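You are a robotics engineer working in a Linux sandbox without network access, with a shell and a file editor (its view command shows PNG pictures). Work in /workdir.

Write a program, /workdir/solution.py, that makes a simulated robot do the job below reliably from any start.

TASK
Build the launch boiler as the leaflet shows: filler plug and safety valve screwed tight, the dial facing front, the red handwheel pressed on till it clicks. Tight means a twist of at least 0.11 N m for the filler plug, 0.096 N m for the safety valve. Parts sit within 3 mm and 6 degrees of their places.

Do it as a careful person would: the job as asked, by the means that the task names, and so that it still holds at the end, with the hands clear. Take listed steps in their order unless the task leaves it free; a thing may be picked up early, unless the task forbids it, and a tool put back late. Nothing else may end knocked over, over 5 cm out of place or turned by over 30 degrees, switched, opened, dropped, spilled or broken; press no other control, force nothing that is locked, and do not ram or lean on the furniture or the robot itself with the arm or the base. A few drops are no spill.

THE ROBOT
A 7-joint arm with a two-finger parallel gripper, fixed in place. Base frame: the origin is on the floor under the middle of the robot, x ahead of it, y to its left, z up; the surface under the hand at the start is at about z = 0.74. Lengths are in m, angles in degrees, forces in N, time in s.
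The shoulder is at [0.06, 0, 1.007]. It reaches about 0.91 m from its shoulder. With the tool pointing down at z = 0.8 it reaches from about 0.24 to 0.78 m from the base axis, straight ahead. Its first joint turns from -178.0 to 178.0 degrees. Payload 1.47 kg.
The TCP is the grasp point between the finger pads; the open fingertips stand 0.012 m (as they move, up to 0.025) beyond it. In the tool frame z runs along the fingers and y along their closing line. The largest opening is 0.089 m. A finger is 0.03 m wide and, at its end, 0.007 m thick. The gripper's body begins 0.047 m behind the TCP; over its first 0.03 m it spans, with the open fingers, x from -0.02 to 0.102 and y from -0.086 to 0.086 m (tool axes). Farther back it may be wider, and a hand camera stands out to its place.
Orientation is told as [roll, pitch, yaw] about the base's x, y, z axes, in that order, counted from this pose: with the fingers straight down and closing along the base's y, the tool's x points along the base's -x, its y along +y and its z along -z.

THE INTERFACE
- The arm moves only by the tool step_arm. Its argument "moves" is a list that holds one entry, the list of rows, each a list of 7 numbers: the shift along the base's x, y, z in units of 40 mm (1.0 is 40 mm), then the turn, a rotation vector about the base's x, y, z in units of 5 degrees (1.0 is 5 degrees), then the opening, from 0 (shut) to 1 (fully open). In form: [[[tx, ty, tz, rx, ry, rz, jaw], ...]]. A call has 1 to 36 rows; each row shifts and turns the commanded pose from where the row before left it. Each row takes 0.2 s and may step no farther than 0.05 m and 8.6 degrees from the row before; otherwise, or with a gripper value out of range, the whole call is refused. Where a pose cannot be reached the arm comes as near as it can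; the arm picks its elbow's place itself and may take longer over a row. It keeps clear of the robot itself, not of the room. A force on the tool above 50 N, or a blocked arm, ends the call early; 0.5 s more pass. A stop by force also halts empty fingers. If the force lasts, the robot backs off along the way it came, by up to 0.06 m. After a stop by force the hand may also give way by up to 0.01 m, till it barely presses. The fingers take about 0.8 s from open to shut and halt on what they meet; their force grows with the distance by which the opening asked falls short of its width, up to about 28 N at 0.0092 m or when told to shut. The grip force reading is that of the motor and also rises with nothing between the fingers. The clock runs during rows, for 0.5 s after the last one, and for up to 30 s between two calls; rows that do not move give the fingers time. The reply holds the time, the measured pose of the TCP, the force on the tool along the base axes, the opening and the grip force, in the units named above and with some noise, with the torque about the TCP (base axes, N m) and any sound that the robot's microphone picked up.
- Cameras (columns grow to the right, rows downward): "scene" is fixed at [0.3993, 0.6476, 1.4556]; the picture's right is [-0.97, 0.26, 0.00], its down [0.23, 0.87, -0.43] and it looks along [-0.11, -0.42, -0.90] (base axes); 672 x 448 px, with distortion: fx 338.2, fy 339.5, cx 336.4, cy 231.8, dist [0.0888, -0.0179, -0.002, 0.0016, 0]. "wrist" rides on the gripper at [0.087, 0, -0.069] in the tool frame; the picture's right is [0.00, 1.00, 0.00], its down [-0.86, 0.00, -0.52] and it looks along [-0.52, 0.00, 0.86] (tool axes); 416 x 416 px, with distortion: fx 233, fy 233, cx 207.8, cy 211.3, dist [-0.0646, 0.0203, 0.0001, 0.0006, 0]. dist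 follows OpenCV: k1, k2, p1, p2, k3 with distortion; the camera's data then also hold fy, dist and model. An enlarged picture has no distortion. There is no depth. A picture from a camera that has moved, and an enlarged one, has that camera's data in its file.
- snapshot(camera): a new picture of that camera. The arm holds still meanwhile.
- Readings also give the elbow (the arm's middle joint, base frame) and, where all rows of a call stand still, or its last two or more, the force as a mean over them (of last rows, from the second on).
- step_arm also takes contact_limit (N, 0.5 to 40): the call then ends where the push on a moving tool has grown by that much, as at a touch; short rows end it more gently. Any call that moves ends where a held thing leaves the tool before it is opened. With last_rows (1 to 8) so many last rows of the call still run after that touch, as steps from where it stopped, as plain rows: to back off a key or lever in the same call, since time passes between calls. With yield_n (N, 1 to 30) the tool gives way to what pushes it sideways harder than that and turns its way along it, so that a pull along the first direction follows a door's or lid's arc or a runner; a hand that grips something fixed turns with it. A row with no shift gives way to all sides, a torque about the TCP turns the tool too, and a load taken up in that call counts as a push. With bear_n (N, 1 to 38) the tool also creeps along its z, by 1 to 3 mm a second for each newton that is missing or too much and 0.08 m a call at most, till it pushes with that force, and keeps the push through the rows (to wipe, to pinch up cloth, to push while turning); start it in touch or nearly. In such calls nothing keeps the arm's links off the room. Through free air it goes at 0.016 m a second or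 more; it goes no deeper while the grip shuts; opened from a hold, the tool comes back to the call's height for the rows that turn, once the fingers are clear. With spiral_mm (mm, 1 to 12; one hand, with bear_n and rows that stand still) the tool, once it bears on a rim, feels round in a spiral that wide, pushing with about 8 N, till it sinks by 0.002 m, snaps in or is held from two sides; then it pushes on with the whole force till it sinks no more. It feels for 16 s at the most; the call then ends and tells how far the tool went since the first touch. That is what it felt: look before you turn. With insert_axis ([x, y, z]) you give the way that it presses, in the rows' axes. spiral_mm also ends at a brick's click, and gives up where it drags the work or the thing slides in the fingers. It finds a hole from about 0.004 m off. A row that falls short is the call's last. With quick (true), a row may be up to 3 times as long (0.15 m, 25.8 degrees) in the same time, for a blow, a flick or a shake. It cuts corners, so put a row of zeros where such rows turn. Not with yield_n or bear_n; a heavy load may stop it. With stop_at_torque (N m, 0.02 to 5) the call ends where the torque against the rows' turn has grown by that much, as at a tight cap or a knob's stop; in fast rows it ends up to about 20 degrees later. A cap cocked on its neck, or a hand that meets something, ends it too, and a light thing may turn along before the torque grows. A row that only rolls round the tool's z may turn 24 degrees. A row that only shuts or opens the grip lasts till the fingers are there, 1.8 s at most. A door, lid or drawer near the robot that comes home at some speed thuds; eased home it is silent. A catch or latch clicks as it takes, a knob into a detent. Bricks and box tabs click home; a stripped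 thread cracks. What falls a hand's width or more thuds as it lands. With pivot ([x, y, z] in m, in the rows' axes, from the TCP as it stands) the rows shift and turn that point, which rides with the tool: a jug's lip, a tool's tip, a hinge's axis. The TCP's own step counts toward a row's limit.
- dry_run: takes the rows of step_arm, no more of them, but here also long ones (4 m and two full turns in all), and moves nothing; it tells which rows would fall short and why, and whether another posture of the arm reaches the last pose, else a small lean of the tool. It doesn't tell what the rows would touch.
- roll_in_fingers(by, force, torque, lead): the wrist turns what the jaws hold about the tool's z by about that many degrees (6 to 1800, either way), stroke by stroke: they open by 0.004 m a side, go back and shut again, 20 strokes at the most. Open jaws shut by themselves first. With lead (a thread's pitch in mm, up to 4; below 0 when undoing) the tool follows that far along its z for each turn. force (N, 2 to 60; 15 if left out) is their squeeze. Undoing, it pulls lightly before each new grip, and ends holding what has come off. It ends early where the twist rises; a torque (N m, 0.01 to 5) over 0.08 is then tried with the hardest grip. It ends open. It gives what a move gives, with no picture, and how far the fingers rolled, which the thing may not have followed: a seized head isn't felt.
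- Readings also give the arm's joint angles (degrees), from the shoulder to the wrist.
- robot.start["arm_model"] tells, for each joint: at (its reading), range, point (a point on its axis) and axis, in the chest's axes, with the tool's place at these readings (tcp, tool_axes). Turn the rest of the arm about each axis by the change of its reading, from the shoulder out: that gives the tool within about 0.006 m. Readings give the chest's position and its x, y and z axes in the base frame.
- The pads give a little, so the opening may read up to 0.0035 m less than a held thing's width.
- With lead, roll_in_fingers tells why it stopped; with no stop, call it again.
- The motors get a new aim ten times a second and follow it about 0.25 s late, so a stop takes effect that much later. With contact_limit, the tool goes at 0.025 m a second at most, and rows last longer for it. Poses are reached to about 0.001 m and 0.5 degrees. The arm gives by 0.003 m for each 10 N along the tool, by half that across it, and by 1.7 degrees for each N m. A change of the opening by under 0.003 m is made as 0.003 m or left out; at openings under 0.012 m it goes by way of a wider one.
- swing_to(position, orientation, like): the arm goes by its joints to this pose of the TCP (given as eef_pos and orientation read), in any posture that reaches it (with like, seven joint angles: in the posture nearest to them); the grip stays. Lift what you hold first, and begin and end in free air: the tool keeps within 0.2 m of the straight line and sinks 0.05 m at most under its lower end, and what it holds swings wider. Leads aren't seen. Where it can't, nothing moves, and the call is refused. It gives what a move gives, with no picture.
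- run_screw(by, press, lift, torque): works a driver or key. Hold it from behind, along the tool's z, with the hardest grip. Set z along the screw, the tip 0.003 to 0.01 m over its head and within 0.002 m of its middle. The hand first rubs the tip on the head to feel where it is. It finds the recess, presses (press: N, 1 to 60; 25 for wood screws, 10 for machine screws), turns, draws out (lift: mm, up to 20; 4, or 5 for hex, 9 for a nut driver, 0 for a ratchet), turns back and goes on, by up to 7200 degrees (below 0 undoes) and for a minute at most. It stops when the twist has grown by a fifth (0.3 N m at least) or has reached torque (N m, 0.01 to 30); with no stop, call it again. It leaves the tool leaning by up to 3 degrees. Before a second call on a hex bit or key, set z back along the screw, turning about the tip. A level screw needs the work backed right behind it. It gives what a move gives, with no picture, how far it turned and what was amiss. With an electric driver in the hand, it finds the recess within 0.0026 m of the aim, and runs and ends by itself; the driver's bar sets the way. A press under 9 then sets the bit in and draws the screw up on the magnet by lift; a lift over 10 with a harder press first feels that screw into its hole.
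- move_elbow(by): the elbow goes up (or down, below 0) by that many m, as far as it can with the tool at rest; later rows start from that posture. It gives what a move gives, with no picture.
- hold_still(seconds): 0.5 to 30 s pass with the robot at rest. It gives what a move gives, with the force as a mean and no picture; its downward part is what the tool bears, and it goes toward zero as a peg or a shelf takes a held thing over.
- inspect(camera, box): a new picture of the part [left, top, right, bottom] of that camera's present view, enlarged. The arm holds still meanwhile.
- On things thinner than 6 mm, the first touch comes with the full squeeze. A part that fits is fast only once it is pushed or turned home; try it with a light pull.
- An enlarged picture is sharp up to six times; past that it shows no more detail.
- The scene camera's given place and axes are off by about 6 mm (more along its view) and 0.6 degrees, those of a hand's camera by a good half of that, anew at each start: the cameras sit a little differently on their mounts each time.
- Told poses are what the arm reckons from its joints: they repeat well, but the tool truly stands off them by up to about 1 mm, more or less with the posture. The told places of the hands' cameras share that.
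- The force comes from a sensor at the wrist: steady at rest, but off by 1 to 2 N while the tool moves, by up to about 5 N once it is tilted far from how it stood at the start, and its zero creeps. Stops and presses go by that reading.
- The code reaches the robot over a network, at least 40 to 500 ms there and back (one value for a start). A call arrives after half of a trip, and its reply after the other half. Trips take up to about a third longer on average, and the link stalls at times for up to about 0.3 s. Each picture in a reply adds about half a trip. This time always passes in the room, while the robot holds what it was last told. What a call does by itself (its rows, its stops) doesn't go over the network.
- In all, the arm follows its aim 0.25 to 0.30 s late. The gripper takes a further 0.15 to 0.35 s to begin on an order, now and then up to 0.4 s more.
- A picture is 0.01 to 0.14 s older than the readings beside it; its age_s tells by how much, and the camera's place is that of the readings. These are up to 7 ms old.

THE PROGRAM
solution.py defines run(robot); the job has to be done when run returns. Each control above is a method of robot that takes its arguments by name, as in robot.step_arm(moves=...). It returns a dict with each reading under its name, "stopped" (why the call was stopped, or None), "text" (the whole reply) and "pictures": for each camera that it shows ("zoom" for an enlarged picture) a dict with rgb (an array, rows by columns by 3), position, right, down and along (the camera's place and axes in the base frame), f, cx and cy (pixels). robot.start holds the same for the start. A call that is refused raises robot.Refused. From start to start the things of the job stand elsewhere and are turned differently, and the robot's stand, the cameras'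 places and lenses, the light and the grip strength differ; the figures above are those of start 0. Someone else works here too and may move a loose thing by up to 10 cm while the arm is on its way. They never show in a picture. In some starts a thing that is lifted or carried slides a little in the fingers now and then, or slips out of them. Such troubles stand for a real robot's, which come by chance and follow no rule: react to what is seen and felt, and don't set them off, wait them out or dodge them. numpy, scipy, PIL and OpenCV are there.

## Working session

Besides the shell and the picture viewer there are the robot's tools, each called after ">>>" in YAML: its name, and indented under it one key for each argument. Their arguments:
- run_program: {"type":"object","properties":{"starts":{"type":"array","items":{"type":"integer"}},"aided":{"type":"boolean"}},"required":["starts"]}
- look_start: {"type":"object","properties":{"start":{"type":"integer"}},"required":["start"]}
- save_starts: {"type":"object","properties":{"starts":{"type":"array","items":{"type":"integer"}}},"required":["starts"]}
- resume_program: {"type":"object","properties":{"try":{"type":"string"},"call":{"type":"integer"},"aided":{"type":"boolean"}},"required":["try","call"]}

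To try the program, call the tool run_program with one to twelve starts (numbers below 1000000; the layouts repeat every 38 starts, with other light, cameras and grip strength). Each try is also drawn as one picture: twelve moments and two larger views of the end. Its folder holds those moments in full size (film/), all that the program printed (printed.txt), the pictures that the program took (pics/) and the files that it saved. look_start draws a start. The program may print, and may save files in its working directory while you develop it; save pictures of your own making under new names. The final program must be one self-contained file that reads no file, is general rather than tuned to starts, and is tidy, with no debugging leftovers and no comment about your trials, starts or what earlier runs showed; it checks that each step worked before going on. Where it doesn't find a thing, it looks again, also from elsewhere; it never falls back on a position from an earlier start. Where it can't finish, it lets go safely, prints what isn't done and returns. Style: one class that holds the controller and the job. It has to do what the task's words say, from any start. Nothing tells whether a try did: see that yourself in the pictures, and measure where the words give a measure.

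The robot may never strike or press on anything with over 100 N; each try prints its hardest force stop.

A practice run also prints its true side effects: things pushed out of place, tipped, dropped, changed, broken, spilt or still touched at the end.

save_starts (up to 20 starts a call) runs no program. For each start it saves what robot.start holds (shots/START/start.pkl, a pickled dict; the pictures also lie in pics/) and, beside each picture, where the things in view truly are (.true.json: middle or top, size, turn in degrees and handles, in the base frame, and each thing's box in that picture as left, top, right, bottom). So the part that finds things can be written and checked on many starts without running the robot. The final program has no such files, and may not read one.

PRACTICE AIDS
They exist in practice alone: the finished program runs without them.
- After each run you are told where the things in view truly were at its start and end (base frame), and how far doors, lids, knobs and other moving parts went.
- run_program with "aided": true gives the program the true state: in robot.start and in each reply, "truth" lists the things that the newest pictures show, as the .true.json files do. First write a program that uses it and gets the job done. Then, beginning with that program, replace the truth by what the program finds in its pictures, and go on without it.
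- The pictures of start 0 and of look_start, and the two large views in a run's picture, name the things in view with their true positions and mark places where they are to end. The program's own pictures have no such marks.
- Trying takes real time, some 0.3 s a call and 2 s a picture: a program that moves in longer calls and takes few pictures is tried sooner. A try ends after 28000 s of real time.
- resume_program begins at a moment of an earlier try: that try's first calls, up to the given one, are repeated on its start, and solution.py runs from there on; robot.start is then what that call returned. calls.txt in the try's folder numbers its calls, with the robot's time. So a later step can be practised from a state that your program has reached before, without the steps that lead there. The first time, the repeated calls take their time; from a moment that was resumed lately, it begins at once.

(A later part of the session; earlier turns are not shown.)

```bash
cd /workdir && cat src/25_robot.py src/30_vision.py
```

```text
# ------------------------------------------------------------------ hand and arm

OPEN = 88.9
TOOL_DOWN = pose(rotation=np.diag([-1.0, 1.0, -1.0]))


def tip_reach(width):
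    """How far the fingertips stand beyond the TCP; they swing on links."""
    return np.sqrt(55 ** 2 - (width / 2 - 9) ** 2) - 29.8


def finger_boxes(width):
    """One finger's pad, plate and rib, as (x, y, z) ranges in the tool's frame."""
    y, z = width / 2, tip_reach(width)
    return [((-14.5, 14.5), (y, y + 2), (z - 39.2, z - 2.1)), ((-15.7, 15.7), (y + 2, y + 6.9), (z - 41, z)),
            ((-7.7, 7.7), (y + 6.9, y + 13.8), (z - 38, z - 11))]


def hand_boxes(width):
    """The half of the hand that lies at positive y, from the finger to the wrist."""
    y, z = width / 2, tip_reach(width)
    return np.array(finger_boxes(width) + [
        ((-16, 16), (y + 1, y + 19), (z - 56, z - 36)), ((-16, 16), (min(y, 12), y + 19), (-60, z - 50)),
        ((-16, 16), (0, y + 42), (-100, z - 54)), ((-24, 24), (0, 55), (-77, -47)), ((-39, 39), (0, 60), (-150, -77)),
        ((-52, 52), (0, 66), (-290, -150)), ((66, 118), (0, 19), (-112, -57)), ((30, 80), (0, 9), (-135, -75))])


@lru_cache(64)
def hand_model(width, boxes=8):
    return model(*[block(x, np.multiply(y, s), z, 'black', spacing=1.8 if boxes <= 3 else 30)
                   for x, y, z in hand_boxes(width)[:boxes] for s in (1, -1)], grain=1000)


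def hand_gaps(tool, width, cloud, offsets=np.zeros((1, 3)), boxes=slice(None), most=15.0):
    """The least distance between the points and the hand, for each offset along its x and z; below zero if inside it."""
    p = (cloud - tool[:3, 3]) @ tool[:3, :3]
    p[:, 1] = abs(p[:, 1])
    least, utmost = offsets.min(0) - most, offsets.max(0) + most
    p = p[(p[:, 2] < 25 + utmost[2]) & (p[:, 1] < 90 + most) & (p[:, 0] > least[0] - 52) & (p[:, 0] < utmost[0] + 118)]
    gaps = np.full(len(offsets), most)
    for low, high in hand_boxes(width)[boxes].transpose(0, 2, 1):
        near = p[((p > low + least) & (p < high + utmost)).all(1)]
        if len(near):
            near, half = np.float32(near - (low + high) / 2), np.float32(high - low) / 2
            x, z = (abs(near[:, k] - np.float32(offsets[:, k, None])) - half[k] for k in (0, 2))
            gaps = np.minimum(gaps, np.maximum(np.maximum(x, z), abs(near[:, 1]) - half[1]).min(1))
    return gaps


@lru_cache(64)
def hand_corners(width):
    corners = np.array([np.meshgrid(*box) for box in hand_boxes(width)]).reshape(-1, 3, 8).transpose(0, 2, 1).reshape(-1, 3)
    return np.vstack([corners, corners * (1, -1, 1)])


def arm_model(start):
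    told = start['arm_model']
    chest = pose(np.array(start['chest position']) * 1000, np.array(start['chest axes']).T)
    limits = np.array(told['range'], float) + (4, -4)
    limits[3, 0] = 26
    tool = pose(np.array(told['tcp']) * 1000, Rotation.from_matrix(np.array(told['tool_axes']).T).as_matrix())
    return SimpleNamespace(at=np.array(told['at']), limits=limits, points=moved(chest, np.array(told['point']) * 1000),
                           axes=unit(np.array(told['axis']) @ chest[:3, :3].T), tool=chest @ tool)


def forward(arm, joints):
    """The tool's pose, and a point and the axis of each joint."""
    R, t = np.eye(3), np.zeros(3)
    points, axes = np.empty((7, 3)), np.empty((7, 3))
    for k, vector in enumerate(arm.axes * np.radians(joints - arm.at)[:, None]):
        points[k], axes[k] = R @ arm.points[k] + t, R @ arm.axes[k]
        R = R @ cv2.Rodrigues(vector)[0]
        t = points[k] - R @ arm.points[k]
    return pose(t, R) @ arm.tool, points, axes


def joints_for(arm, tool, seed=None):
    """Joint angles that reach the pose with the elbow up, or None."""
    if seed is None:
        wrist = tool[:3, 3] - 250 * tool[:3, 2] - arm.points[0]
        joints = np.array([heading(wrist), 10, 0, 110, 0, 60, 0.0])
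        rest = forward(arm, joints)[0][:3, :3].T @ tool[:3, :3]
        joints[6] = heading((rest[0, 0] + rest[1, 1], rest[1, 0] - rest[0, 1]))
    else:
        joints = np.array(seed, float)
    ease = np.array([1, 1, 0.4, 1, 1, 1, 1])
    for _ in range(30):
        now, points, axes = forward(arm, joints)
        error = np.r_[tool[:3, 3] - now[:3, 3], 300 * cv2.Rodrigues(tool[:3, :3] @ now[:3, :3].T)[0].ravel()]
        if np.linalg.norm(error) < 0.3:
            if seed is None:
                joints[6] = (joints[6] + 180) % 360 - 180
            return joints if arm.limits[6, 0] < joints[6] < arm.limits[6, 1] else None
        J = np.vstack([np.cross(axes, now[:3, 3] - points).T, 300 * axes.T]) * ease
        step = ease * (J.T @ np.linalg.solve(J @ J.T + 30 * np.eye(6), error))
        joints += np.degrees(step) * min(1, 0.5 / abs(step).max())
        joints[:6] = np.clip(joints[:6], *arm.limits[:6].T)
    return None


def awkwardness(joints):
    """How near a posture comes to the limits of the wrist and elbow, and to the wrist's dead point."""
    if joints is None:
        return np.inf
    return (max(0, abs(joints[6]) - 130) / 20 + max(0, 45 - joints[3]) / 20 + max(0, joints[3] - 160) / 10
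            + max(0, 25 - joints[5]) / 12 + max(0, abs(joints[4]) - 60) / 30)


def lean_cost(tool):
    """What it costs to lean the tool from straight down."""
    lean = np.degrees(np.arccos(np.clip(-tool[2, 2], -1, 1)))
    return (lean / 45) ** 2 if lean < 85 else np.inf


def between(a, b, step=12.0, step_degrees=4.0):
    """Poses on the straight way from a to b, with b but without a."""
    way, vector = b[:3, 3] - a[:3, 3], cv2.Rodrigues(b[:3, :3] @ a[:3, :3].T)[0].ravel()
    count = max(1, int(np.ceil(max(np.linalg.norm(way) / step, np.degrees(np.linalg.norm(vector)) / step_degrees))))
    return [pose(a[:3, 3] + way * s, cv2.Rodrigues(vector * s)[0] @ a[:3, :3]) for s in np.arange(1, count + 1) / count]


def land_points(shape, axis, width):
    """Points where pads that close along the axis meet the shape at the given width."""
    ends = np.stack([shape.faces, np.roll(shape.faces, 1, 1)], 2).reshape(-1, 2, 3)
    lines = ends[(abs(ends @ axis - width / 2) < 0.03).all(1)]
    points = [np.linspace(a, b, int(2 * np.linalg.norm(b - a)) + 1) for a, b in lines]
    points.append(shape.skin[(abs(shape.skin @ axis - width / 2) < 0.03) & (shape.skin_normals @ axis > 0.999)])
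    return np.unique(np.round(2 * np.vstack(points) * (1 - axis)) / 2, axis=0)


@lru_cache(None)
def holds(kind):
    """The ways to hold a part. Each is an attitude of the tool in the part's frame, with the offsets that suit it."""
    shape, found = SHAPES[kind], []
    heft = 1.0 if kind == 'barrel' else 0.25
    for axis, width in KINDS[kind].lands:
        land, tip = land_points(shape, axis, width), tip_reach(width)
        for pitch in np.arange(0 if KINDS[kind].round else -172.5, 181, 7.5):
            frame = pose(shape.middle * (1 - axis)) @ turn(axis, pitch) @ swing(Y, axis) @ TOOL_DOWN
            p, own = moved(inverse(frame), land), moved(inverse(frame), shape.cloud)
            xs = np.arange(-30, 31, 3.0) if shape.reach > 25 else np.arange(-20, 21, 2.0)
            offsets = np.array([(x, 0, z - tip) for x in xs for z in p[:, 2].min() + np.r_[4:16:1.0, 16:38:3.0]])
            across, behind = abs(p[:, 0] - offsets[:, :1]), tip + offsets[:, 2:] - p[:, 2]
            touch = np.float32((across < 13.5) & (behind > 3) & (behind < 38))
            count = np.maximum(touch.sum(1, keepdims=True), 1)
            centre = touch @ p / count
            span = np.sqrt(12 * np.maximum(touch @ p ** 2 / count - centre ** 2, 1e-6).sum(1))
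            wider = own[abs(own[:, 1]) > width / 2 + 0.4]
            good = (span > 2.4) & (hand_gaps(frame, width, shape.cloud, offsets, slice(3, None), 4.0) > 2.5)
            for point in wider:
                under = (abs(point[0] - offsets[:, 0]) < 16) & (abs(tip + offsets[:, 2] - point[2] - 20.5) < 21)
                good &= ~under
            lever = np.linalg.norm(centre, axis=1)
            costs = (3 + heft * lever) / span + abs(centre[:, 0] - offsets[:, 0]) / 60
            for side in (turn(Z, 0), turn(Z, 180)):
                if good.any():
                    found.append(SimpleNamespace(frame=frame @ side, axis=axis, width=width, pitch=pitch, costs=costs[good],
                                                 offsets=moved(side, offsets[good]), centres=moved(side, centre[good])))
    return found


# ------------------------------------------------------------------ pictures

PACKING = {np.dtype(np.uint8): 255, np.dtype(np.int16): 4096}


def stitched(tiles):
    """Enlarged pictures from one place, evened out in brightness and joined into one."""
    f = tiles[0]['f']
    spans = [((np.array([(0, 0), t['rgb'].shape[1::-1]]) - (t['cx'], t['cy'])) * f / t['f']) for t in tiles]
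    low, high = np.min(spans, axis=(0, 1)), np.max(spans, axis=(0, 1))
    rgb = np.zeros((*np.round(high - low).astype(int)[::-1], 3), np.float32)
    for tile, span in zip(tiles, spans):
        part = cv2.warpAffine(tile['rgb'].astype(np.float32), np.c_[np.eye(2) * f / tile['f'], span[0] - low],
                              rgb.shape[1::-1], borderValue=(np.nan,) * 3)
        both = (rgb[..., 1] > 0) & (part[..., 1] > 20) & (part[..., 1] < 230)
        if both.sum() > 200:
            part *= np.median(rgb[both, 1] / part[both, 1])
        rgb = np.where(np.isnan(part), rgb, part)
    return {**tiles[0], 'rgb': rgb, 'cx': -low[0], 'cy': -low[1]}


def packed(image, kind=np.uint8):
    """An image in whole numbers, which take less room; `sample` reads it back."""
    return np.rint(image * PACKING[np.dtype(kind)]).astype(kind)


def make_view(picture, lens):
    """An undistorted picture with its camera; `lens` is the correction to the camera's told pose."""
    told = pose(np.array(picture['position']) * 1000,
                Rotation.from_matrix(np.array([picture[k] for k in ('right', 'down', 'along')]).T).as_matrix())
    rgb = cv2.GaussianBlur(picture['rgb'].astype(np.float32), (0, 0), 0.7)
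    red, green, blue = np.log(rgb + 25).transpose(2, 0, 1)
    tones = packed(np.dstack([(red + green + blue) / 3, 1.5 * (red - green), 1.2 * (green - blue)]), np.int16)
    return SimpleNamespace(filled=rgb.max(2) > 0, tones=tones, told=told, T=told @ lens, f=picture['f'],
                           centre=np.array([picture['cx'], picture['cy']]), size=np.array(rgb.shape[1::-1]),
                           blockers=[], open=None, paints=None, play=1e-4)


def project(view, points):
    p = (np.asarray(points) - view.T[:3, 3]) @ view.T[:3, :3]
    return p[..., :2] / np.maximum(p[..., 2:], 1.0) * view.f + view.centre


def onto_level(view, pixels, height):
    """Where the rays through the pixels meet a level plane."""
    pixels = np.asarray(pixels, float)
    rays = np.concatenate([(pixels - view.centre) / view.f, np.ones_like(pixels[..., :1])], -1) @ view.T[:3, :3].T
    return view.T[:3, 3] + rays * (height - view.T[2, 3]) / np.minimum(rays[..., 2:], -1e-3)


def in_sight(view, points, margin=3):
    pixels = project(view, points)
    seen = ((pixels > margin) & (pixels < view.size - 1 - margin)).all(1)
    for shape, T in view.blockers:
        back = inverse(T)
        eye, p = moved(back, view.T[:3, 3]), moved(back, points)
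        near = seen & (np.linalg.norm(np.cross(unit(p - eye), shape.middle - eye), axis=1) < shape.reach)
        if near.any():
            seen[near] = ~hidden(shape, eye, p[near])
    return seen


def sample(image, pixels):
    pixels = pixels.astype(np.float32)
    values = cv2.remap(image, pixels[..., 0], pixels[..., 1], cv2.INTER_LINEAR, borderMode=cv2.BORDER_REPLICATE)
    return values / np.float32(PACKING[image.dtype])


def edges_in_view(shape, T, view):
    points, tangents = visible_edges(shape, moved(inverse(T), view.T[:3, 3]))
    world = moved(T, points)
    slant = np.linalg.norm(np.cross(tangents @ T[:3, :3].T, unit(world - view.T[:3, 3])), axis=1)
    seen = in_sight(view, world) & (slant > 0.25)
    return points[seen], tangents[seen]


def common_shift(merit, across):
    """The one shift in the picture, in steps of the search lines, that brings most of the model onto edges."""
    half = merit.shape[1] // 2
    shifts = np.mgrid[-half:half + 1, -half:half + 1].reshape(2, -1).T
    shifts = shifts[np.linalg.norm(shifts, axis=1) <= half]
    some = slice(None, None, 1 + len(merit) // 250)
    wide = cv2.GaussianBlur(cv2.dilate(merit[some].astype(np.float32) ** 2, np.ones((1, 3))), (5, 1), 0)
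    total = np.take_along_axis(wide, np.rint(across[some] @ shifts.T).astype(int) + half, 1).mean(0)
    return shifts[(total * (1 - 0.1 * (shifts ** 2).sum(1) / half ** 2)).argmax()]


def match_edges(view, T, points, tangents, reach):
    """Looks across each model edge, up to `reach` mm, for the picture's edge.

    Gives the gaps in mm, their weights, and how the gaps change with the thing's and the camera's pose."""
    C = inverse(view.T) @ T
    p, t = moved(C, points), tangents @ C[:3, :3].T
    pixels = p[:, :2] / p[:, 2:] * view.f + view.centre
    along = unit(t[:, :2] * p[:, 2:] - p[:, :2] * t[:, 2:])
    across = np.c_[-along[:, 1], along[:, 0]]
    pixel_size = p[:, 2] / view.f
    spread = max(reach / np.median(pixel_size), 1.5)
    stride = max(1.0, spread / 16)
    steps = np.arange(-np.ceil(spread / stride) - 2, np.ceil(spread / stride) + 3) * stride
    line = pixels[:, None] + steps[None, :, None] * across[:, None]
    side = max(1.5, min(4.0, 0.5 / np.median(pixel_size))) * along[:, None]
    strips = [sample(view.tones, line + k * side) for k in (-1, 0, 1)]
    strip = sum(strips) / 3
    strength = np.linalg.norm(strip[:, 2:] - strip[:, :-2], axis=2)
    slant = np.linalg.norm(strips[2] - strips[0], axis=2)[:, 1:-1] / np.linalg.norm(side[0])
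    left, here, right = strength[:, :-2], strength[:, 1:-1], strength[:, 2:]
    merit = here / (here + 0.1) * (here >= left) * (here > right) * (slant[:, 1:-1] < 0.6 * here + 0.01)
    off = steps[2:-2] if reach < 2.5 else 2.5 * (steps[2:-2] - (across @ common_shift(merit, across) * stride)[:, None])
    best = (merit * np.exp(-(off / (0.7 * spread)) ** 2)).argmax(1)
    pick = np.arange(len(best)), best
    fine = 0.5 * (right[pick] - left[pick]) / np.maximum(2 * here[pick] - left[pick] - right[pick], 1e-6)
    gaps = (steps[2:-2][best] + np.clip(fine, -0.5, 0.5) * stride) * pixel_size
    push = np.c_[across, -(across * p[:, :2]).sum(1) / p[:, 2]]
    own = push @ C[:3, :3]
    return SimpleNamespace(gaps=gaps, weights=merit[pick], pixel_size=pixel_size,
                           by_thing=np.c_[own, np.cross(points, own)], by_camera=-np.c_[push, np.cross(p, push)])


def robust(match, reach):
    scale = np.maximum(0.35 * reach, 0.6 * match.pixel_size)
    return match.weights / (1 + (match.gaps / scale) ** 2) ** 2


def fit(shape, T, views, reaches=(3, 2, 1.2, 0.7, 0.5), give=(5, 5, 5, 10, 10, 10), about=None):
    """Moves the model onto its edges in the views, and each view sideways as far as its play allows.

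    `give` is the model's freedom (mm, degrees) along its own axes, or along those of the frame `about`."""
    own = np.eye(4) if about is None else inverse(about) @ T
    R = own[:3, :3]
    carry = np.block([[R, np.cross(own[:3, 3], R.T).T], [0 * R, R]]) / np.r_[give[:3], np.radians(give[3:])][:, None]
    stiffness = np.diag(np.r_[np.zeros(6), np.repeat([view.play for view in views], 2) ** -2.0])
    stiffness[:6, :6] = carry.T @ carry
    start, slips = T, np.zeros(2 * len(views))
    for reach in reaches:
        seen = [(view, *edges_in_view(shape, T, view)) for view in views]
        for _ in range(3):
            away = inverse(start) @ T
            H, g = stiffness.copy(), -stiffness @ np.r_[away[:3, 3], np.radians(rotation_vector(away)), slips]
            for k, (view, points, tangents) in enumerate(seen):
                if len(points) > 5:
                    m, columns = match_edges(view, T, points, tangents, reach), np.r_[0:6, 6 + 2 * k, 7 + 2 * k]
                    J, w = np.c_[m.by_thing, m.by_camera[:, :2]], robust(m, reach) / (0.4 + m.pixel_size) ** 2
                    H[np.ix_(columns, columns)] += (J.T * w) @ J
                    g[columns] += (J.T * w) @ m.gaps
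            step = np.linalg.solve(H, g)
            T, slips = nudged(T, step[:6]), slips + step[6:]
            for view, slip in zip(views, step[6:].reshape(-1, 2)):
                view.T = view.T @ shift(*slip)
    return T


def edge_support(shape, T, views):
    """The share of the model's edges in sight that lie on an edge of the pictures, and their number."""
    found = count = 0
    for view in views:
        points, tangents = edges_in_view(shape, T, view)
        if len(points) > 5:
            m = match_edges(view, T, points, tangents, 0.7)
            found += (np.minimum(m.weights / 0.4, 1) * (abs(m.gaps) < 0.35 + 0.5 * m.pixel_size)).sum()
            count += len(points)
    return found / max(count, 1), count


def fit_lens(things, views, lens, reaches, play=(4.0, 0.5)):
    """Fits the camera's seat on the hand together with the things, each a [shape, pose, views, give] list."""
    size = 6 + 6 * len(things)
    for view in views:
        view.T = view.told @ lens
    seat, start = np.diag(1 / np.repeat((play[0], np.radians(play[1])), 3) ** 2), lens
    for reach in reaches:
        seen = [[(view, *edges_in_view(shape, T, view)) for view in own] for shape, T, own, _ in things]
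        for _ in range(3):
            H, g = np.zeros((size, size)), np.zeros(size)
            away = inverse(start) @ lens
            H[:6, :6], g[:6] = seat, -seat @ np.r_[away[:3, 3], np.radians(rotation_vector(away))]
            for k, (_, T, _, give) in enumerate(things):
                columns = np.r_[0:6, 6 + 6 * k:12 + 6 * k]
                H[columns[6:], columns[6:]] += 1 / np.r_[give[:3], np.radians(give[3:])] ** 2
                for view, points, tangents in seen[k]:
                    if len(points) > 5:
                        m = match_edges(view, T, points, tangents, reach)
                        J, w = np.c_[m.by_camera, m.by_thing], robust(m, reach) / (0.2 + m.pixel_size) ** 2
                        H[np.ix_(columns, columns)] += (J.T * w) @ J
                        g[columns] += (J.T * w) @ m.gaps
            step = np.linalg.solve(H, g)
            lens = nudged(lens, step[:6])
            for view in views:
                view.T = view.told @ lens
            for k, thing in enumerate(things):
                thing[1] = nudged(thing[1], step[6 + 6 * k:12 + 6 * k])
    return lens
```

```bash
cd /workdir && cat src/35_finding.py src/37_search.py
```

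```text
# ------------------------------------------------------------------ finding things

def top_view(view, frame, xs, ys, image, mask):
    """An image of the view laid onto the plane z = 0 of the frame, and where the mask leaves it in sight."""
    grid = np.stack([*np.meshgrid(xs, ys), np.zeros((len(ys), len(xs)))], -1)
    pixels = project(view, moved(frame, grid))
    return sample(image, pixels), (moved(inverse(view.T) @ frame, grid)[..., 2] > 1) & (sample(mask, pixels) > 0.99)


def uncovered(view, solids, margin):
    """A mask of where the picture shows none of the (shape, pose) pairs; flat ground doesn't count."""
    mask = np.pad(view.filled[1:-1, 1:-1], 1) * np.uint8(255)
    for shape, T in solids:
        for face in project(view, moved(T, shape.faces[~np.isin(shape.paints, ('wood', 'grey'))])):
            cv2.fillConvexPoly(mask, face.clip(-20000, 20000).astype(np.int32), 0)
    return cv2.erode(mask, np.ones((2 * margin + 1,) * 2, np.uint8))


def open_pixels(view):
    """A mask of where the picture is not covered by the hand."""
    if view.open is None:
        view.open = uncovered(view, view.blockers[:1], 5)
    return view.open


def tints(view, wood):
    """How much lighter, redder and yellower than the board each pixel is."""
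    return np.moveaxis(view.tones / np.float32(PACKING[view.tones.dtype]) - wood, -1, 0)


def board_guess(view, near, span, yaws, step):
    """The pose near the given one at which the bright, warm board with the dark bedplate on it stands out best."""
    xs, ys = np.arange(-370, 455, step), np.arange(-245, 150, step)
    pattern = np.zeros((len(ys), len(xs)), np.float32)
    for shape, value in ((SHAPES['board'], 1), (SHAPES['bedplate'], -0.5)):
        pattern[np.ix_((ys > shape.low[1]) & (ys < shape.high[1]), (xs > shape.low[0]) & (xs < shape.high[0]))] = value
    best = (-np.inf, None)
    for yaw in yaws:
        frame = near @ turn(Z, yaw)
        tones, seen = top_view(view, frame, *(np.arange(v[0] - span, v[-1] + span, step) for v in (xs, ys)),
                               view.tones, open_pixels(view))
        tones = tones - np.median(tones[seen], axis=0)
        wood = (np.tanh((tones[..., 1] - 0.05) / 0.1) + tones[..., 0]) * seen
        score = cv2.matchTemplate(wood.astype(np.float32), pattern - pattern.mean(), cv2.TM_CCORR)
        row, column = np.unravel_index(score.argmax(), score.shape)
        if score.max() > best[0]:
            best = (score.max(), frame @ shift(column * step - span, row * step - span))
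    return best[1]


def leaflet_guess(views, board, wood):
    """The pose of the leaflet, which leans back behind the board: where its white rim borders on something else."""
    rim = [(x, 5) for x in np.linspace(-205, 205, 14)] + [(s * 205, z) for s in (1, -1) for z in np.linspace(20, 150, 6)]
    beyond = [(x, -7) for x in np.linspace(-205, 205, 14)] + [(s * 218, z) for s in (1, -1) for z in np.linspace(20, 150, 6)]
    lean = turn(X, -30)
    spots = moved(lean, np.insert(np.array(rim + beyond), 1, 0, axis=1))
    places = moved(board, [(x, y, -BOARD_THICKNESS) for x in range(-300, 400, 8) for y in range(120, 380, 6)])
    papers = []
    for view in views:
        light, red, yellow = tints(view, wood)
        paper = expit((-0.1 - yellow) / 0.03) * expit((red + 0.29) / 0.03) * expit((light + 0.7) / 0.1)
        papers.append(np.dstack([packed(paper), open_pixels(view)]))
    best = (-np.inf, None)
    for yaw in np.arange(-40, 41, 2.5):
        R = (board @ turn(Z, yaw))[:3, :3]
        score = 0
        for view, paper in zip(views, papers):
            values = sample(paper, project(view, places[:, None] + spots @ R.T))
            inside, outside = np.split(values, 2, axis=1)
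            score = score + ((inside[..., 0] - outside[..., 0]) * inside[..., 1] * outside[..., 1]).sum(1)
        if score.max() > best[0]:
            best = (score.max(), pose(places[score.argmax()], R) @ lean)
    return best[1]


def sphere(count):
    k = np.arange(count) + 0.5
    z, a = 1 - 2 * k / count, k * np.pi * (3 - 5 ** 0.5)
    return np.c_[np.sqrt(1 - z * z) * np.cos(a), np.sqrt(1 - z * z) * np.sin(a), z]


SIGHTS = sphere(300)
PAINTS = ('brass', 'copper', 'black', 'white', 'red', 'steel')


@lru_cache(None)
def attitudes(kind):
    """The turns in which a loose part is looked for."""
    if not KINDS[kind].round:
        ups = [Z, Y, -Y, X, -X, -Z] + [(turn(Z, a) @ turn(X, tilt))[:3, 2] for tilt in (14, 28) for a in range(0, 360, 60)]
        yaws = range(0, 360, 15) if kind == 'dial' else range(0, 360 if kind == 'barrel' else 180, 9)
        return np.array([(turn(Z, yaw) @ swing(up, Z))[:3, :3] for up in ups for yaw in yaws])
    level = [turn(Z, a)[:3, 0] for a in range(0, 360, 10)]
    return np.array([swing(Z, axis)[:3, :3] for axis in (Z, -Z, *level, *sphere(170))])


@lru_cache(None)
def template(kind, sight):
    """Edge points, their tangents, skin points and their paints, as a part shows them from one side."""
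    shape = SHAPES[kind]
    eye = shape.middle + 400 * SIGHTS[sight]
    points, tangents = visible_edges(shape, eye)
    facing = np.flatnonzero(shape.skin_normals @ SIGHTS[sight] > 0.35)
    facing = facing[np.linspace(0, len(facing) - 1, 120).astype(int)]
    facing = facing[~hidden(shape, eye, shape.skin[facing])]
    facing = facing[np.linspace(0, len(facing) - 1, 30).astype(int)]
    some = np.linspace(0, len(points) - 1, 70).astype(int)
    return (points[some] - shape.middle, tangents[some], shape.skin[facing] - shape.middle,
            np.array([PAINTS.index(paint) for paint in shape.skin_paints[facing]]))


def patch_about(view, centre, half=110, scale=0.8):
    """A cut-out that faces the centre: the strength of its edges in eight directions, and its paints."""
    sight = unit(view.T[:3, 3] - centre)
    right = unit(np.cross(sight, view.T[:3, 1]))
    axes = np.array([right, np.cross(right, sight)])
    steps = np.arange(-half, half + 1) * scale
    pixels = project(view, centre + np.stack(np.meshgrid(steps, steps), -1) @ axes)
    tones, seen = sample(view.tones, pixels), sample(open_pixels(view), pixels)
    gx, gy = (cv2.Sobel(tones, -1, *order, scale=0.25) for order in ((1, 0), (0, 1)))
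    a, b = (gx * gx - gy * gy).sum(2), 2 * (gx * gy).sum(2)
    strength = np.hypot(a, b) ** 0.5
    merit = seen * strength ** 2 / (strength ** 2 + 0.1 ** 2) * (strength > 0.6 * cv2.dilate(strength, np.ones((3, 3))))
    normal = np.arctan2(b, a)
    edges = [merit * np.maximum(0, -np.cos(normal - k * np.pi / 4)) ** 2 for k in range(8)]
    return SimpleNamespace(sight=sight, axes=axes / scale, half=half, scale=scale, edges=np.array(edges, np.float32),
                           paints=sample(view.paints, pixels).transpose(2, 0, 1) * seen)


def search(kind, centre, lifts, patches, count=3):
    """The best few poses of a part near the centre, with its lowest point at one of the given heights."""
    shape, turns = SHAPES[kind], attitudes(kind)
    step = max(1.6, shape.reach / 11)
    grid = np.arange(-6, 7) * step
    shifts = np.array([(x, y, z - centre[2]) for x in grid for y in grid for z in lifts if np.hypot(x, y) < 6.3 * step])
    stand = -((shape.cloud[::3] - shape.middle) @ turns[:, 2].T).min(0)
    total = 0
    for patch in patches:
        size, blur = 2 * patch.half + 1, 2 * round(0.4 * step / patch.scale) + 1
        maps = np.array([cv2.blur(cv2.dilate(e, np.ones((blur, blur))), (blur, blur)) for e in patch.edges] + list(patch.paints))
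        seen = [template(kind, sight) for sight in ((patch.sight @ turns) @ SIGHTS.T).argmax(1)]
        points, tangents, skin, paints = (np.array(one) for one in zip(*seen))
        flat = np.einsum('ij,njk->nki', patch.axes, turns)
        along = tangents @ flat
        layers = np.c_[np.rint(np.arctan2(along[..., 1], along[..., 0]) * 8 / np.pi).astype(int) % 8, 8 + paints]
        pixels = np.concatenate([points, skin], 1) @ flat + stand[:, None, None] * patch.axes[:, 2] + patch.half
        index = layers * size * size + np.rint(pixels).astype(int) @ (1, size)
        offsets = np.rint(shifts @ patch.axes.T).astype(int) @ (1, size)
        maps = packed(maps)
        values = np.array([maps.take(row[:, None] + offsets, mode='clip') for row in index])
        total = total + values[:, :70].mean(1, dtype=np.float32) + 0.5 * values[:, 70:].mean(1, dtype=np.float32)
    found, best = [], total.max(1)
    for _ in range(count):
        n = best.argmax()
        middle = centre + shifts[total[n].argmax()] + Z * stand[n]
        found.append((best[n] / 255 / len(patches), pose(middle, turns[n]) @ pose(-shape.middle)))
        alike = turns[:, :, 2] @ turns[n][:, 2] > 0.88
        if not KINDS[kind].round:
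            alike &= turns[:, :, 0] @ turns[n][:, 0] > 0.88
        best[alike] = 0
    return found


def wood_tone(views, board):
    """The board's colour, against which all other colours are judged."""
    spots = moved(board, [(x, y, 0) for x in range(-320, 410, 8) for y in range(-195, 105, 8)])
    tones = np.vstack([sample(view.tones, project(view, spots[in_sight(view, spots)])[None])[0] for view in views])
    return np.median(tones[tones[:, 0] > np.median(tones[:, 0]) - 0.15], axis=0)


def paint_maps(view, wood):
    """How much each pixel looks like each of the PAINTS."""
    light, red, yellow = tints(view, wood)
    not_green, scarlet = expit((red + 0.32) / 0.03), expit((red - 2 * yellow - 0.8) / 0.1)
    return np.dstack([packed(expit((yellow - 0.15) / 0.04) * expit((yellow + 0.15 - red) / 0.05)),
                      packed(expit((red - 0.25) / 0.05) * expit((red - yellow - 0.08) / 0.05) * (1 - scarlet)),
                      packed(expit((-0.68 - light) / 0.08) * expit((0.02 - yellow) / 0.04) * not_green),
                      packed(expit((-0.13 - yellow) / 0.035) * expit((light + 0.12) / 0.08) * not_green),
                      packed(scarlet), packed(np.full_like(light, 0.6))])


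def paint_layers(views, frame, xs, ys, known):
    """At a few heights over the frame, how well the views agree on each paint, leaving out known things."""
    masks = [uncovered(view, known, 3) & open_pixels(view) for view in views]
    layers = {}
    for height in (-5, 7, 19):
        total, count = 0, 0
        for view, mask in zip(views, masks):
            shares, seen = top_view(view, frame @ shift(z=height), xs, ys, view.paints, mask)
            eye = moved(inverse(frame), view.T[:3, 3])
            weight = np.float32(seen * view.f ** 2 / ((xs - eye[0]) ** 2 + (ys[:, None] - eye[1]) ** 2 + eye[2] ** 2))[..., None]
            total, count = total + weight * np.log(shares + 0.08), count + weight
        layers[height] = np.exp((total - 0.75) / (count + 0.3)) - 0.08
    return layers


def blobs(layers, xs, ys, kind):
    """The places, best first, at which a patch of the part's paint and size stands out."""
    size = max(3.5, SHAPES[kind].reach / 4) / (xs[1] - xs[0])
    planes = [layer[..., PAINTS.index(KINDS[kind].paint)] for layer in layers.values()]
    peaks = np.array([cv2.GaussianBlur(p, (0, 0), size) - 0.8 * cv2.GaussianBlur(p, (0, 0), 2 * size + 7) for p in planes])
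    best = peaks.max(0)
    rows, columns = np.nonzero((best > 0.02) & (best >= cv2.dilate(best, np.ones((9, 9)))))
    return np.c_[xs[columns], ys[rows], np.array(list(layers))[peaks.argmax(0)[rows, columns]]][np.argsort(-best[rows, columns])]


def paint_match(shape, T, view):
    """How well the model's paints agree with the picture, and how much of them lies just outside its outline."""
    eye = moved(inverse(T), view.T[:3, 3])
    front = np.flatnonzero(np.einsum('ij,ij->i', shape.normals, shape.faces[:, 0] - eye) < 0)
    front = front[np.argsort(-np.linalg.norm(shape.faces[front].mean(1) - eye, axis=1))]
    scale = np.linalg.norm(eye - shape.middle) / view.f / 0.5
    corners = project(view, moved(T, shape.faces[front])) * scale
    low = corners.min((0, 1)) - 12
    labels = np.full(np.ceil(corners.max((0, 1)) + 12 - low).astype(int)[::-1], 255, np.uint8)
    for face, paint in zip(np.rint(corners - low).astype(np.int32), shape.paints[front]):
        cv2.fillConvexPoly(labels, face, PAINTS.index(paint))
    pixels = (np.stack(np.meshgrid(*map(np.arange, labels.shape[::-1])), -1) + low) / scale
    paints, seen = sample(view.paints, pixels), sample(open_pixels(view), pixels) > 0.9
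    away = cv2.distanceTransform((labels == 255).astype(np.uint8), cv2.DIST_L2, 3)
    inside, round_it = seen & (away == 0), seen & (away > 3) & (away < 9)
    if inside.sum() < 30 or round_it.sum() < 30:
        return None
    return paints[inside, labels[inside]].mean(), paints[round_it, np.bincount(labels[inside]).argmax()].mean()


def rate(kind, T, views):
    """How well a pose explains the views: the share of edges found, the paints, and the worth of it all."""
    shape = SHAPES[kind]
    support, count = edge_support(shape, T, views)
    matches = [m for m in (paint_match(shape, T, view) for view in views) if m is not None]
    inside, outside = np.mean(matches, axis=0) if matches else (0, 0)
    worth = max(0, support - 0.3) * count / len(views) * (inside - outside + 0.1)
    return SimpleNamespace(kind=kind, T=T, views=views, support=support, inside=inside, outside=outside, worth=worth)


def fitted(kind, T, views, *how, **options):
    """The rated result of a fit; the views themselves stay as they are."""
    views = [SimpleNamespace(**vars(view)) for view in views]
    return rate(kind, fit(SHAPES[kind], T, views, *how, **options), views)


def best_views(views, centre, count=3):
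    corners = centre + np.array([(0, 0, 0), (20, 20, 10), (-20, 20, 10), (20, -20, 10), (-20, -20, 10)])
    clear = [view for view in views if in_sight(view, corners).sum() >= 4]
    return sorted(clear, key=lambda view: np.linalg.norm(view.T[:3, 3] - centre) / view.f)[:count]


def about_middle(kind, T, step):
    middle = SHAPES[kind].middle
    return T @ pose(middle) @ step @ pose(-middle)


def polished(kind, T, views, reaches=(3, 2, 1.2, 0.7)):
    """The best of the fits that start from the pose, from its mirror poses and from poses a little off."""
    shape = SHAPES[kind]
    along = np.eye(3)[(shape.high - shape.low).argmax()] * shape.reach / 7
    steps = [np.eye(4), turn(X, 180), pose(along), pose(-along), swing(Z, T[2, :3] * np.sign(T[2, 2] + 1e-6))]
    steps += [turn(Z, a) for a in {'valve': (15, 30, 45), 'dial': (180,)}.get(kind, ())]
    fits = [fitted(kind, about_middle(kind, T, step), views, (4, *reaches), (8, 8, 8, 15, 15, 15)) for step in steps]
    return max(fits, key=lambda one: one.worth)


def sightings(kind, places, views, board):
    """Rated poses of a part near the places, best first."""
    rough = []
    for place in places:
        own = best_views(views, place)
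        if len(own) > 1:
            patches = [patch_about(view, place) for view in own]
            spot = moved(inverse(board), place)
            top = BOARD_THICKNESS * (np.maximum(SHAPES['bedplate'].low - spot, spot - SHAPES['bedplate'].high)[:2].max() < 25)
            lifts = board[2, 3] + top + np.array([-12, -8, -4, 0, 3])
            rough += [(score, T, own) for score, T in search(kind, place, lifts, patches)]
    rough.sort(key=lambda one: -one[0])
    rated = [fitted(kind, T, own, (5, 3, 2, 1.2, 0.7), (6, 6, 6, 12, 12, 12)) for _, T, own in rough[:12]]
    return sorted(rated, key=lambda one: -one.worth)


def overlap(shape, T, other, other_T):
    """The share of a shape's skin that lies in another's bounds."""
    p = moved(inverse(other_T) @ T, shape.skin)
    return ((p > other.low) & (p < other.high)).all(1).mean()


def find_parts(kinds, views, board, xs, ys, known):
    """Finds as many of the parts as the views show, the most telling ones first."""
    kinds, found = list(kinds), []
    for least in (0.5, 0.42):
        solids = known + [(SHAPES[one.kind], one.T) for one in found]
        layers = paint_layers(views, board, xs, ys, solids)
        candidates = [one for kind in set(kinds) for one in sightings(
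            kind, moved(board, blobs(layers, xs, ys, kind)[:KINDS[kind].rivals]), views, board)]
        for one in sorted(candidates, key=lambda one: -one.worth):
            shape = SHAPES[one.kind]
            if one.kind in kinds and one.inside > one.outside + 0.1 and not any(
                    max(overlap(shape, one.T, SHAPES[other.kind], other.T), overlap(SHAPES[other.kind], other.T, shape, one.T)) > 0.25
                    for other in found):
                one = max(one, polished(one.kind, one.T, one.views), key=lambda one: one.worth)
                if one.support > least:
                    found.append(one)
                    kinds.remove(one.kind)
                    for view in views:
                        view.blockers.append((shape, one.T))
        if not kinds:
            break
    return found
```

```bash
cd /workdir && sed -n 1,360p src/50_control.py
```

```text
# ------------------------------------------------------------------ the job

class Setback(Exception):
    """A step did not work out; the message says why."""


class BoilerBuilder:
    """Drives the arm and builds the boiler."""

    def __init__(self, robot):
        self.robot = robot
        self.arm = arm_model(robot.start)
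        self.note(robot.start)
        self.opening = OPEN
        self.lens = np.eye(4)
        self.camera = robot.start['pictures']['wrist']
        self.mounts = [inverse(self.tool) @ make_view(self.camera, self.lens).told]
        self.mount = self.mounts[0]
        self.table = 740.0
        self.things = {}
        self.held = None
        self.clutter = np.zeros((0, 3))

    # -------------------------------------------------------------- moving

    def note(self, reply):
        self.reply = reply
        self.tool = pose(np.array(reply['eef_pos']) * 1000,
                         Rotation.from_euler('xyz', reply['orientation'], degrees=True).as_matrix()) @ TOOL_DOWN
        self.aim = self.tool
        self.joints = np.array(reply['joint angles'], float)
        self.width = reply['width'] * 1000
        self.force = np.array(reply['wrist_force'], float)
        return reply

    def rows_to(self, poses, start):
        rows = []
        for T in poses:
            rows.append([*((T[:3, 3] - start[:3, 3]) / 40).tolist(),
                         *(rotation_vector(T[:3, :3] @ start[:3, :3].T) / 5).tolist(), float(self.opening / OPEN)])
            start = T
        return rows

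    def follow(self, poses, step=40.0, rest=1, **options):
        """Moves the tool through the poses; gives the reason if it was stopped on the way."""
        way = [self.aim]
        for T in poses:
            way += between(way[-1], T, step, min(8.0, step))
        way += way[-1:] * rest
        for first in range(0, len(way) - 1, 36):
            self.step(self.rows_to(way[first + 1:first + 37], way[first]), **options)
            if self.reply['stopped']:
                return self.reply['stopped']
            self.aim = way[min(first + 36, len(way) - 1)]
        return None

    def step(self, rows, **options):
        """One call of the arm; a load that has left the fingers meanwhile is a setback."""
        self.note(self.robot.step_arm(moves=[rows], **options))
        if self.reply['stopped']: self.say('stopped:', self.reply['stopped'], self.force)  # DEV
        if self.held is not None and self.width < self.held.width - 4.5:
            self.lose_load()

    def lose_load(self):
        part, self.held = self.held, None
        part.last_seen, part.T = (self.tool @ part.grip)[:3, 3], None
        raise Setback(f'the {part.name} slipped out of the fingers')

    def off_by(self, tool):
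        away = inverse(tool) @ self.tool
        return max(np.linalg.norm(away[:3, 3]), np.linalg.norm(rotation_vector(away)))

    def settle_at(self, tool, within=0.3):
        """Steps to a pose close by until the readings agree with it."""
        for _ in range(4):
            if self.off_by(tool) <= within or self.follow([tool @ inverse(self.tool) @ self.aim], step=4, rest=2):
                break

    def set_opening(self, opening):
        self.opening = float(np.clip(opening, 0, OPEN))
        self.follow([self.aim], rest=3)

    def obstacles(self, *without):
        """Points on everything that stands on the table."""
        return np.vstack([self.clutter] + [moved(thing.T, thing.shape.cloud) for thing in self.things.values()
                                           if thing.T is not None and thing is not self.held
                                           and not any(thing is other for other in without)])

    def ground_gap(self, points):
        """The least height of a set of points over the board or the table."""
        level = np.full(points.shape[:-1], self.table)
        if 'board' in self.things:
            board = self.things['board']
            p = moved(inverse(board.T), points)[..., :2]
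            level[((p > board.shape.low[:2] - 1) & (p < board.shape.high[:2] + 1)).all(-1)] += BOARD_THICKNESS
        return (points[..., 2] - level).min(-1)

    def room_at(self, tool, width, cloud):
        """The hand's clearance at a pose."""
        return min(hand_gaps(tool, width, cloud)[0], self.ground_gap(moved(tool, hand_corners(width))))

    def is_free(self, way, cloud, margin=8.0):
        """Whether hand, load and forearm keep clear along a way of (tool pose, joints)."""
        for tool, joints in way:
            if self.room_at(tool, round(self.width), cloud) < margin:
                return False
            if self.held is not None:
                T, shape = tool @ self.held.grip, self.held.shape
                p = moved(inverse(T), cloud)
                if (np.maximum(shape.low - p, p - shape.high).max(1) < margin).any() \
                        or self.ground_gap(moved(T, shape.cloud)) < margin:
                    return False
            if joints is not None and not self.forearm_is_clear(joints, cloud):
                return False
        return True

    def forearm_is_clear(self, joints, cloud):
        points = forward(self.arm, joints)[1]
        links = np.vstack([np.linspace(points[3], points[5], 8), points[6:]])
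        high = cloud[cloud[:, 2] > links[:, 2].min() - 85]
        return links[:, 2].min() > self.table + 95 and not (np.linalg.norm(high[:, None] - links, axis=2) < 85).any()

    def raised(self, tool, height, seed):
        """A reachable pose over the given one, drawn toward the robot if need be, and its joints."""
        inward = unit((self.arm.points[0] - tool[:3, 3]) * (1, 1, 0))
        for pull in (0, 20, 45, 80, 120):
            T = pose(Z * max(0, height - tool[2, 3]) + inward * pull) @ tool
            joints = joints_for(self.arm, T, seed)
            if joints is not None:
                return T, joints
        return None

    def route(self, goal):
        """A clear way to the goal: up as far as is needed, across as the joints turn, and down."""
        end = joints_for(self.arm, goal)
        if end is None:
            return None
        cloud = self.obstacles()
        near = np.linalg.norm((goal - self.tool)[:2, 3]) < 70
        for height in self.table + np.array([0, 90, 130, 170, 210, 250, 290, 340][0 if near else 2:]):
            first, last = self.raised(self.tool, height, self.joints), self.raised(goal, height, end)
            if first is None or last is None:
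                continue
            count = int(max(np.linalg.norm(last[0][:3, 3] - first[0][:3, 3]) / 15, abs(last[1] - first[1]).max() / 4)) + 1
            across = [(forward(self.arm, q)[0], q) for q in np.linspace(first[1], last[1], count + 1)[1:]]
            if self.is_free(across[1:-1], cloud) and self.is_free(
                    [(T, None) for T in between(self.tool, first[0])[1:] + between(last[0], goal)[:-1]], cloud, 1.0):
                return [first[0]] + [T for T, _ in across[1:-1:2]] + [last[0], goal]
        return None

    def travel(self, goal, speed=40.0):
        """Takes the tool through free air to the goal."""
        for attempt in range(3):
            way = self.route(goal)
            stopped = self.follow(way, step=speed) if way else 'no clear way'
            if not stopped and self.off_by(goal) < 4:
                return
            self.say('travel:', stopped, np.round(self.joints), np.round(joints_for(self.arm, goal) if way else 0))  # DEV
            if attempt < 2:
                self.reset_posture(goal)
        raise Setback(f'the arm did not get there ({stopped})')

    def reset_posture(self, goal):
        """Rises, and swings by the joints to an elbow-up posture high over the goal."""
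        first = self.raised(self.tool, self.table + 320, self.joints)
        if first is not None:
            self.follow([self.tool @ shift(z=-min(30.0, max(0.0, first[0][2, 3] - self.tool[2, 3]))), first[0]])
        last = self.raised(goal, self.table + 340, None)
        if last is not None and self.tool[2, 3] > self.table + 220:
            T, joints = last
            orientation = Rotation.from_matrix((T @ TOOL_DOWN)[:3, :3]).as_euler('xyz', degrees=True)
            try:
                self.note(self.robot.swing_to(position=(T[:3, 3] / 1000).tolist(), orientation=orientation.tolist(),
                                              like=joints.tolist()))
            except self.robot.Refused:
                pass

    # -------------------------------------------------------------- looking

    def look(self, points=None, detail=None):
        """A picture from the hand's camera, enlarged about the points; in several parts if `detail` (mm a pixel) needs it."""
        wrist = self.camera
        size = np.array(wrist['rgb'].shape[1::-1])
        low, high, side = np.zeros(2), size, size.min()
        if points is not None:
            p = moved(inverse(self.tool @ self.mount @ self.lens), points)
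            rays = p[:, :2] / np.maximum(p[:, 2:], 1.0)
            square = np.minimum((rays ** 2).sum(1, keepdims=True), 2.0)
            pixels = rays * (1 + wrist['dist'][0] * square + wrist['dist'][1] * square ** 2) * wrist['f'] + (wrist['cx'], wrist['cy'])
            low, high = (pixels.min(0) - 4).clip(0, size), (pixels.max(0) + 4).clip(0, size)
            side = np.clip(min(max(high - low), detail * side * wrist['f'] / p[:, 2].mean() if detail else side), 70, side)
        counts = np.maximum(1, np.ceil((high - low - 0.15 * side) / (side - 6))).astype(int)
        us, vs = (np.clip((low[k] + high[k] - side) / 2 + (np.arange(n) - (n - 1) / 2) * (side - 6), 0, size[k] - side)
                  for k, n in enumerate(counts))
        picture = stitched([self.robot.inspect(camera='wrist', box=[int(u), int(v), int(u) + int(side), int(v) + int(side)])
                            ['pictures']['zoom'] for v in vs for u in us])
        view = make_view(picture, self.lens)
        if len(self.mounts) < 30:
            self.mounts.append(inverse(self.tool) @ view.told)
            self.mount = pose(np.median([T[:3, 3] for T in self.mounts], axis=0),
                              Rotation.from_matrix([T[:3, :3] for T in self.mounts]).mean().as_matrix())
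        self.tool = view.tool = view.told @ inverse(self.mount)
        view.width = self.width
        view.blockers = [(hand_model(round(self.width, 1)), view.tool)]
        self.keep(view, picture)  # DEV
        return view

    def viewpoint(self, target, azimuth, elevation, distance, above):
        """The tool pose from which the camera sees the target along the azimuth, so far above its picture's middle."""
        slope = angle_between(self.mount[:3, 2], Z)
        R = turn(Z, azimuth) @ turn(Y, elevation - 90 + slope - above) @ TOOL_DOWN
        ray = (turn(Z, azimuth) @ turn(Y, elevation))[:3, 0]
        return pose(np.asarray(target) - ray * distance - R[:3, :3] @ self.mount[:3, 3]) @ R

    def go_to_viewpoint(self, target, azimuth, elevation, distance, above=6.0, subject=None):
        """Goes to the clear and comfortable viewpoint that comes nearest to the one asked for."""
        cloud, choices = self.obstacles(), []
        others = self.obstacles(subject) - target
        others = others[others[:, 2] > 0]
        for swerve in (0, 20, -20, 45, -45, 75, -75, 110, -110):
            for flatter in (0, 10, 20, -10, -20):
                for farther in (0, 50, 100):
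                    tool = self.viewpoint(target, azimuth + swerve, elevation - flatter, distance + farther, above)
                    choices.append((abs(swerve) / 30 + abs(flatter) / 12 + farther / 50, tool))
        best = (np.inf, None)
        for cost, tool in sorted(choices, key=lambda choice: choice[0]):
            if subject is not None and cost < best[0]:
                ray = unit((tool @ self.mount)[:3, 3] - target)
                aside = np.linalg.norm(np.cross(others[others @ ray > 10], ray), axis=1).min(initial=99)
                cost += max(0, 15 - aside) / 4
            if cost < best[0]:
                joints = joints_for(self.arm, tool)
                if cost + awkwardness(joints) < best[0] and self.is_free([(tool, joints)], cloud, 14):
                    best = (cost + awkwardness(joints), tool)
        if best[1] is None:
            raise Setback('no place to look from')
        self.travel(best[1])

    def add(self, name, kind, T):
        self.things[name] = SimpleNamespace(name=name, kind=kind, shape=SHAPES[kind], T=T, built=False, last_seen=None)
        return self.things[name]

    def board_views(self):
        """Pictures that may show the board: the fixed camera's, then the hand's from one place after another."""
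        size = self.robot.start['pictures']['scene']['rgb'].shape[1::-1]
        yield make_view(self.robot.inspect(camera='scene', box=[0, 0, *size])['pictures']['zoom'], np.eye(4))
        for azimuth in (30, 0, 60, -30):
            tool = self.viewpoint(moved(turn(Z, azimuth), (480, 0, self.table)), azimuth + 90, 70, 520, 5)
            self.reset_posture(tool)
            self.travel(tool)
            yield self.look()

    def find_bedplate(self):
        """Finds the board roughly, then the bedplate on it and how the camera sits on the hand."""
        for view in self.board_views():
            middle = onto_level(view, view.centre, self.table + BOARD_THICKNESS)
            board = board_guess(view, pose(middle), 420, range(0, 360, 3), 6.0)
            self.add('board', 'board', board)
            self.add('bedplate', 'bedplate', board @ shift(z=BOARD_THICKNESS))
            self.clutter = moved(board, UNSEEN)
            try:
                if self.calibrate():
                    return
            except Setback:
                pass
        raise Setback('the bedplate was not found')

    def calibrate(self):
        """Fits the camera's seat to views of the fingers and from all round the bedplate; tells whether they agree."""
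        bedplate = self.things['bedplate']
        T, views, fingers = bedplate.T, [], []
        for azimuth, elevation in ((180, 80), (180, 48), (-90, 86), (0, 48), (0, 88), (-90, 64)):
            self.go_to_viewpoint(moved(T, (30, -5, 0)), heading(T[:3, 0]) + azimuth, elevation, 270 if views else 350)
            views.append(self.look(moved(T, bedplate.shape.cloud * (1.1 if views else 1.4))))
            if len(views) == 1:
                T = board_guess(views[0], T, 50, range(-5, 6), 2.0)
            views.append(self.look(moved(T, [(x, y, 5) for x in (-80, 80) for y in (-45, 45)])))
        for opening in (30, OPEN):
            self.set_opening(opening)
            shape = hand_model(round(self.width, 1), 3)
            view = self.look(moved(self.tool, shape.cloud), 0.25)
            view.blockers = []
            fingers.append([shape, view.tool, [view], (1e-3,) * 6])
        every, tries = views + [finger[2][0] for finger in fingers], []
        for depth in range(-12, 13, 3):
            lens = fit_lens(fingers, every, shift(z=depth), (8, 4, 2.5, 1.5, 1, 0.7))
            tries.append((sum(edge_support(*finger[:3])[0] for finger in fingers), lens))
        things = [[bedplate.shape, T, views, (8, 8, 0.01, 0.01, 0.01, 3)]] + fingers
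        lens = fit_lens(things, every, max(tries, key=lambda one: one[0])[1], (7, 5, 3))
        things[0][3] = (8, 8, 8, 0.01, 0.01, 3)
        lens = fit_lens(things, every, lens, (2.5, 1.5, 1, 0.7, 0.5))
        T = things[0][1]
        support = [edge_support(*thing[:3])[0] for thing in things]
        print('lens', lens[:3, 3].round(1), rotation_vector(lens).round(2), T[:3, 3].round(1), np.round(support, 2))  # DEV
        if support[0] < 0.5 or min(support) < 0.35:
            return False
        self.lens, self.table = lens, T[2, 3] - 2 * BOARD_THICKNESS
        bedplate.T, self.things['board'].T = T, T @ shift(z=-BOARD_THICKNESS)
        return True

    def sweep(self):
        """Fine pictures of the board and the table round it, each spot from two or more sides, and wide ones."""
        board = self.things['board'].T
        views, wide_views = [], []
        for xs, azimuth in (((-270, 30, 330), 180), ((330, 30, -270), 0)):
            for x in xs:
                self.go_to_viewpoint(moved(board, (x, -30, 0)), heading(board[:3, 0]) + azimuth, 66, 430, 8)
                views.append(self.look(moved(board, [(x + dx, y, 0) for dx in (-175, 175) for y in (-245, 195)]), 0.62))
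                wide_views.append(self.look())
        return views, wide_views

    def prepare(self, views, *subjects):
        """Copies of the views that have their paints and know what may stand in the way of the subjects."""
        blockers = [(thing.shape, self.tool @ thing.grip if thing is self.held else thing.T) for thing in self.things.values()
                    if thing.T is not None and thing.kind not in ('board', 'bedplate', 'racks')
                    and not any(thing is subject for subject in subjects)]
        for view in views:
            if view.paints is None:
                view.paints = paint_maps(view, self.wood)
            open_pixels(view)
        return [SimpleNamespace(**{**vars(view), 'blockers': view.blockers[:1] + blockers}) for view in views]

    def steady(self, views):
        """Corrects each view's camera by the board and the bedplate."""
        for view in views:
            fit_lens([[self.things[name].shape, self.things[name].T, [view], (1e-3,) * 6] for name in ('board', 'bedplate')],
                     [view], self.lens, (4, 2.5, 1.5, 1), (0.7, 0.15))
        return views

    def survey(self):
        """Looks the table over and finds the leaflet and the parts."""
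        board = self.things['board'].T
        views, wide_views = self.sweep()
        self.wood = wood_tone(views, board)
        leaflet = leaflet_guess(wide_views, board, self.wood)
        self.add('leaflet', 'leaflet', fit(SHAPES['leaflet'], leaflet, wide_views, (8, 5, 3, 2), (8, 5, 5, 1, 0.3, 2)))
        self.add('racks', 'racks', board)
        for name, _, _ in STEPS:
            self.add(name, name.rstrip(' 12'), board @ RACKED[name] if name in RACKED else None)
        self.find_missing(self.steady(views), (-440, 500), (-242, 215))
        self.clutter = np.zeros((0, 3))

    def find_missing(self, views, xs, ys):
        """Looks for all parts whose place is not known, in a stretch of the board's frame."""
        missing = [thing for thing in self.things.values() if thing.T is None]
        known = [(thing.shape, thing.T) for thing in self.things.values()
                 if thing.T is not None and thing.kind not in ('board', 'racks')]
        for one in find_parts([thing.kind for thing in missing], self.prepare(views), self.things['board'].T,
                              np.arange(*xs, 2.0), np.arange(*ys, 2.0), known):
            next(thing for thing in missing if thing.kind == one.kind and thing.T is None).T = one.T
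            self.say('found', one.kind, self.where(one.T), 's%.2f i%.2f o%.2f' % (one.support, one.inside, one.outside))  # DEV

    def search_for(self, part):
        """Looks for a part round the place where it was last seen, then all over the table."""
        board = self.things['board'].T
        if part.last_seen is not None:
            x, y, _ = moved(inverse(board), part.last_seen)
            views = []
            for azimuth, elevation in ((-70, 62), (10, 85), (70, 62)):
                centre = moved(board, (x, y, 0))
```

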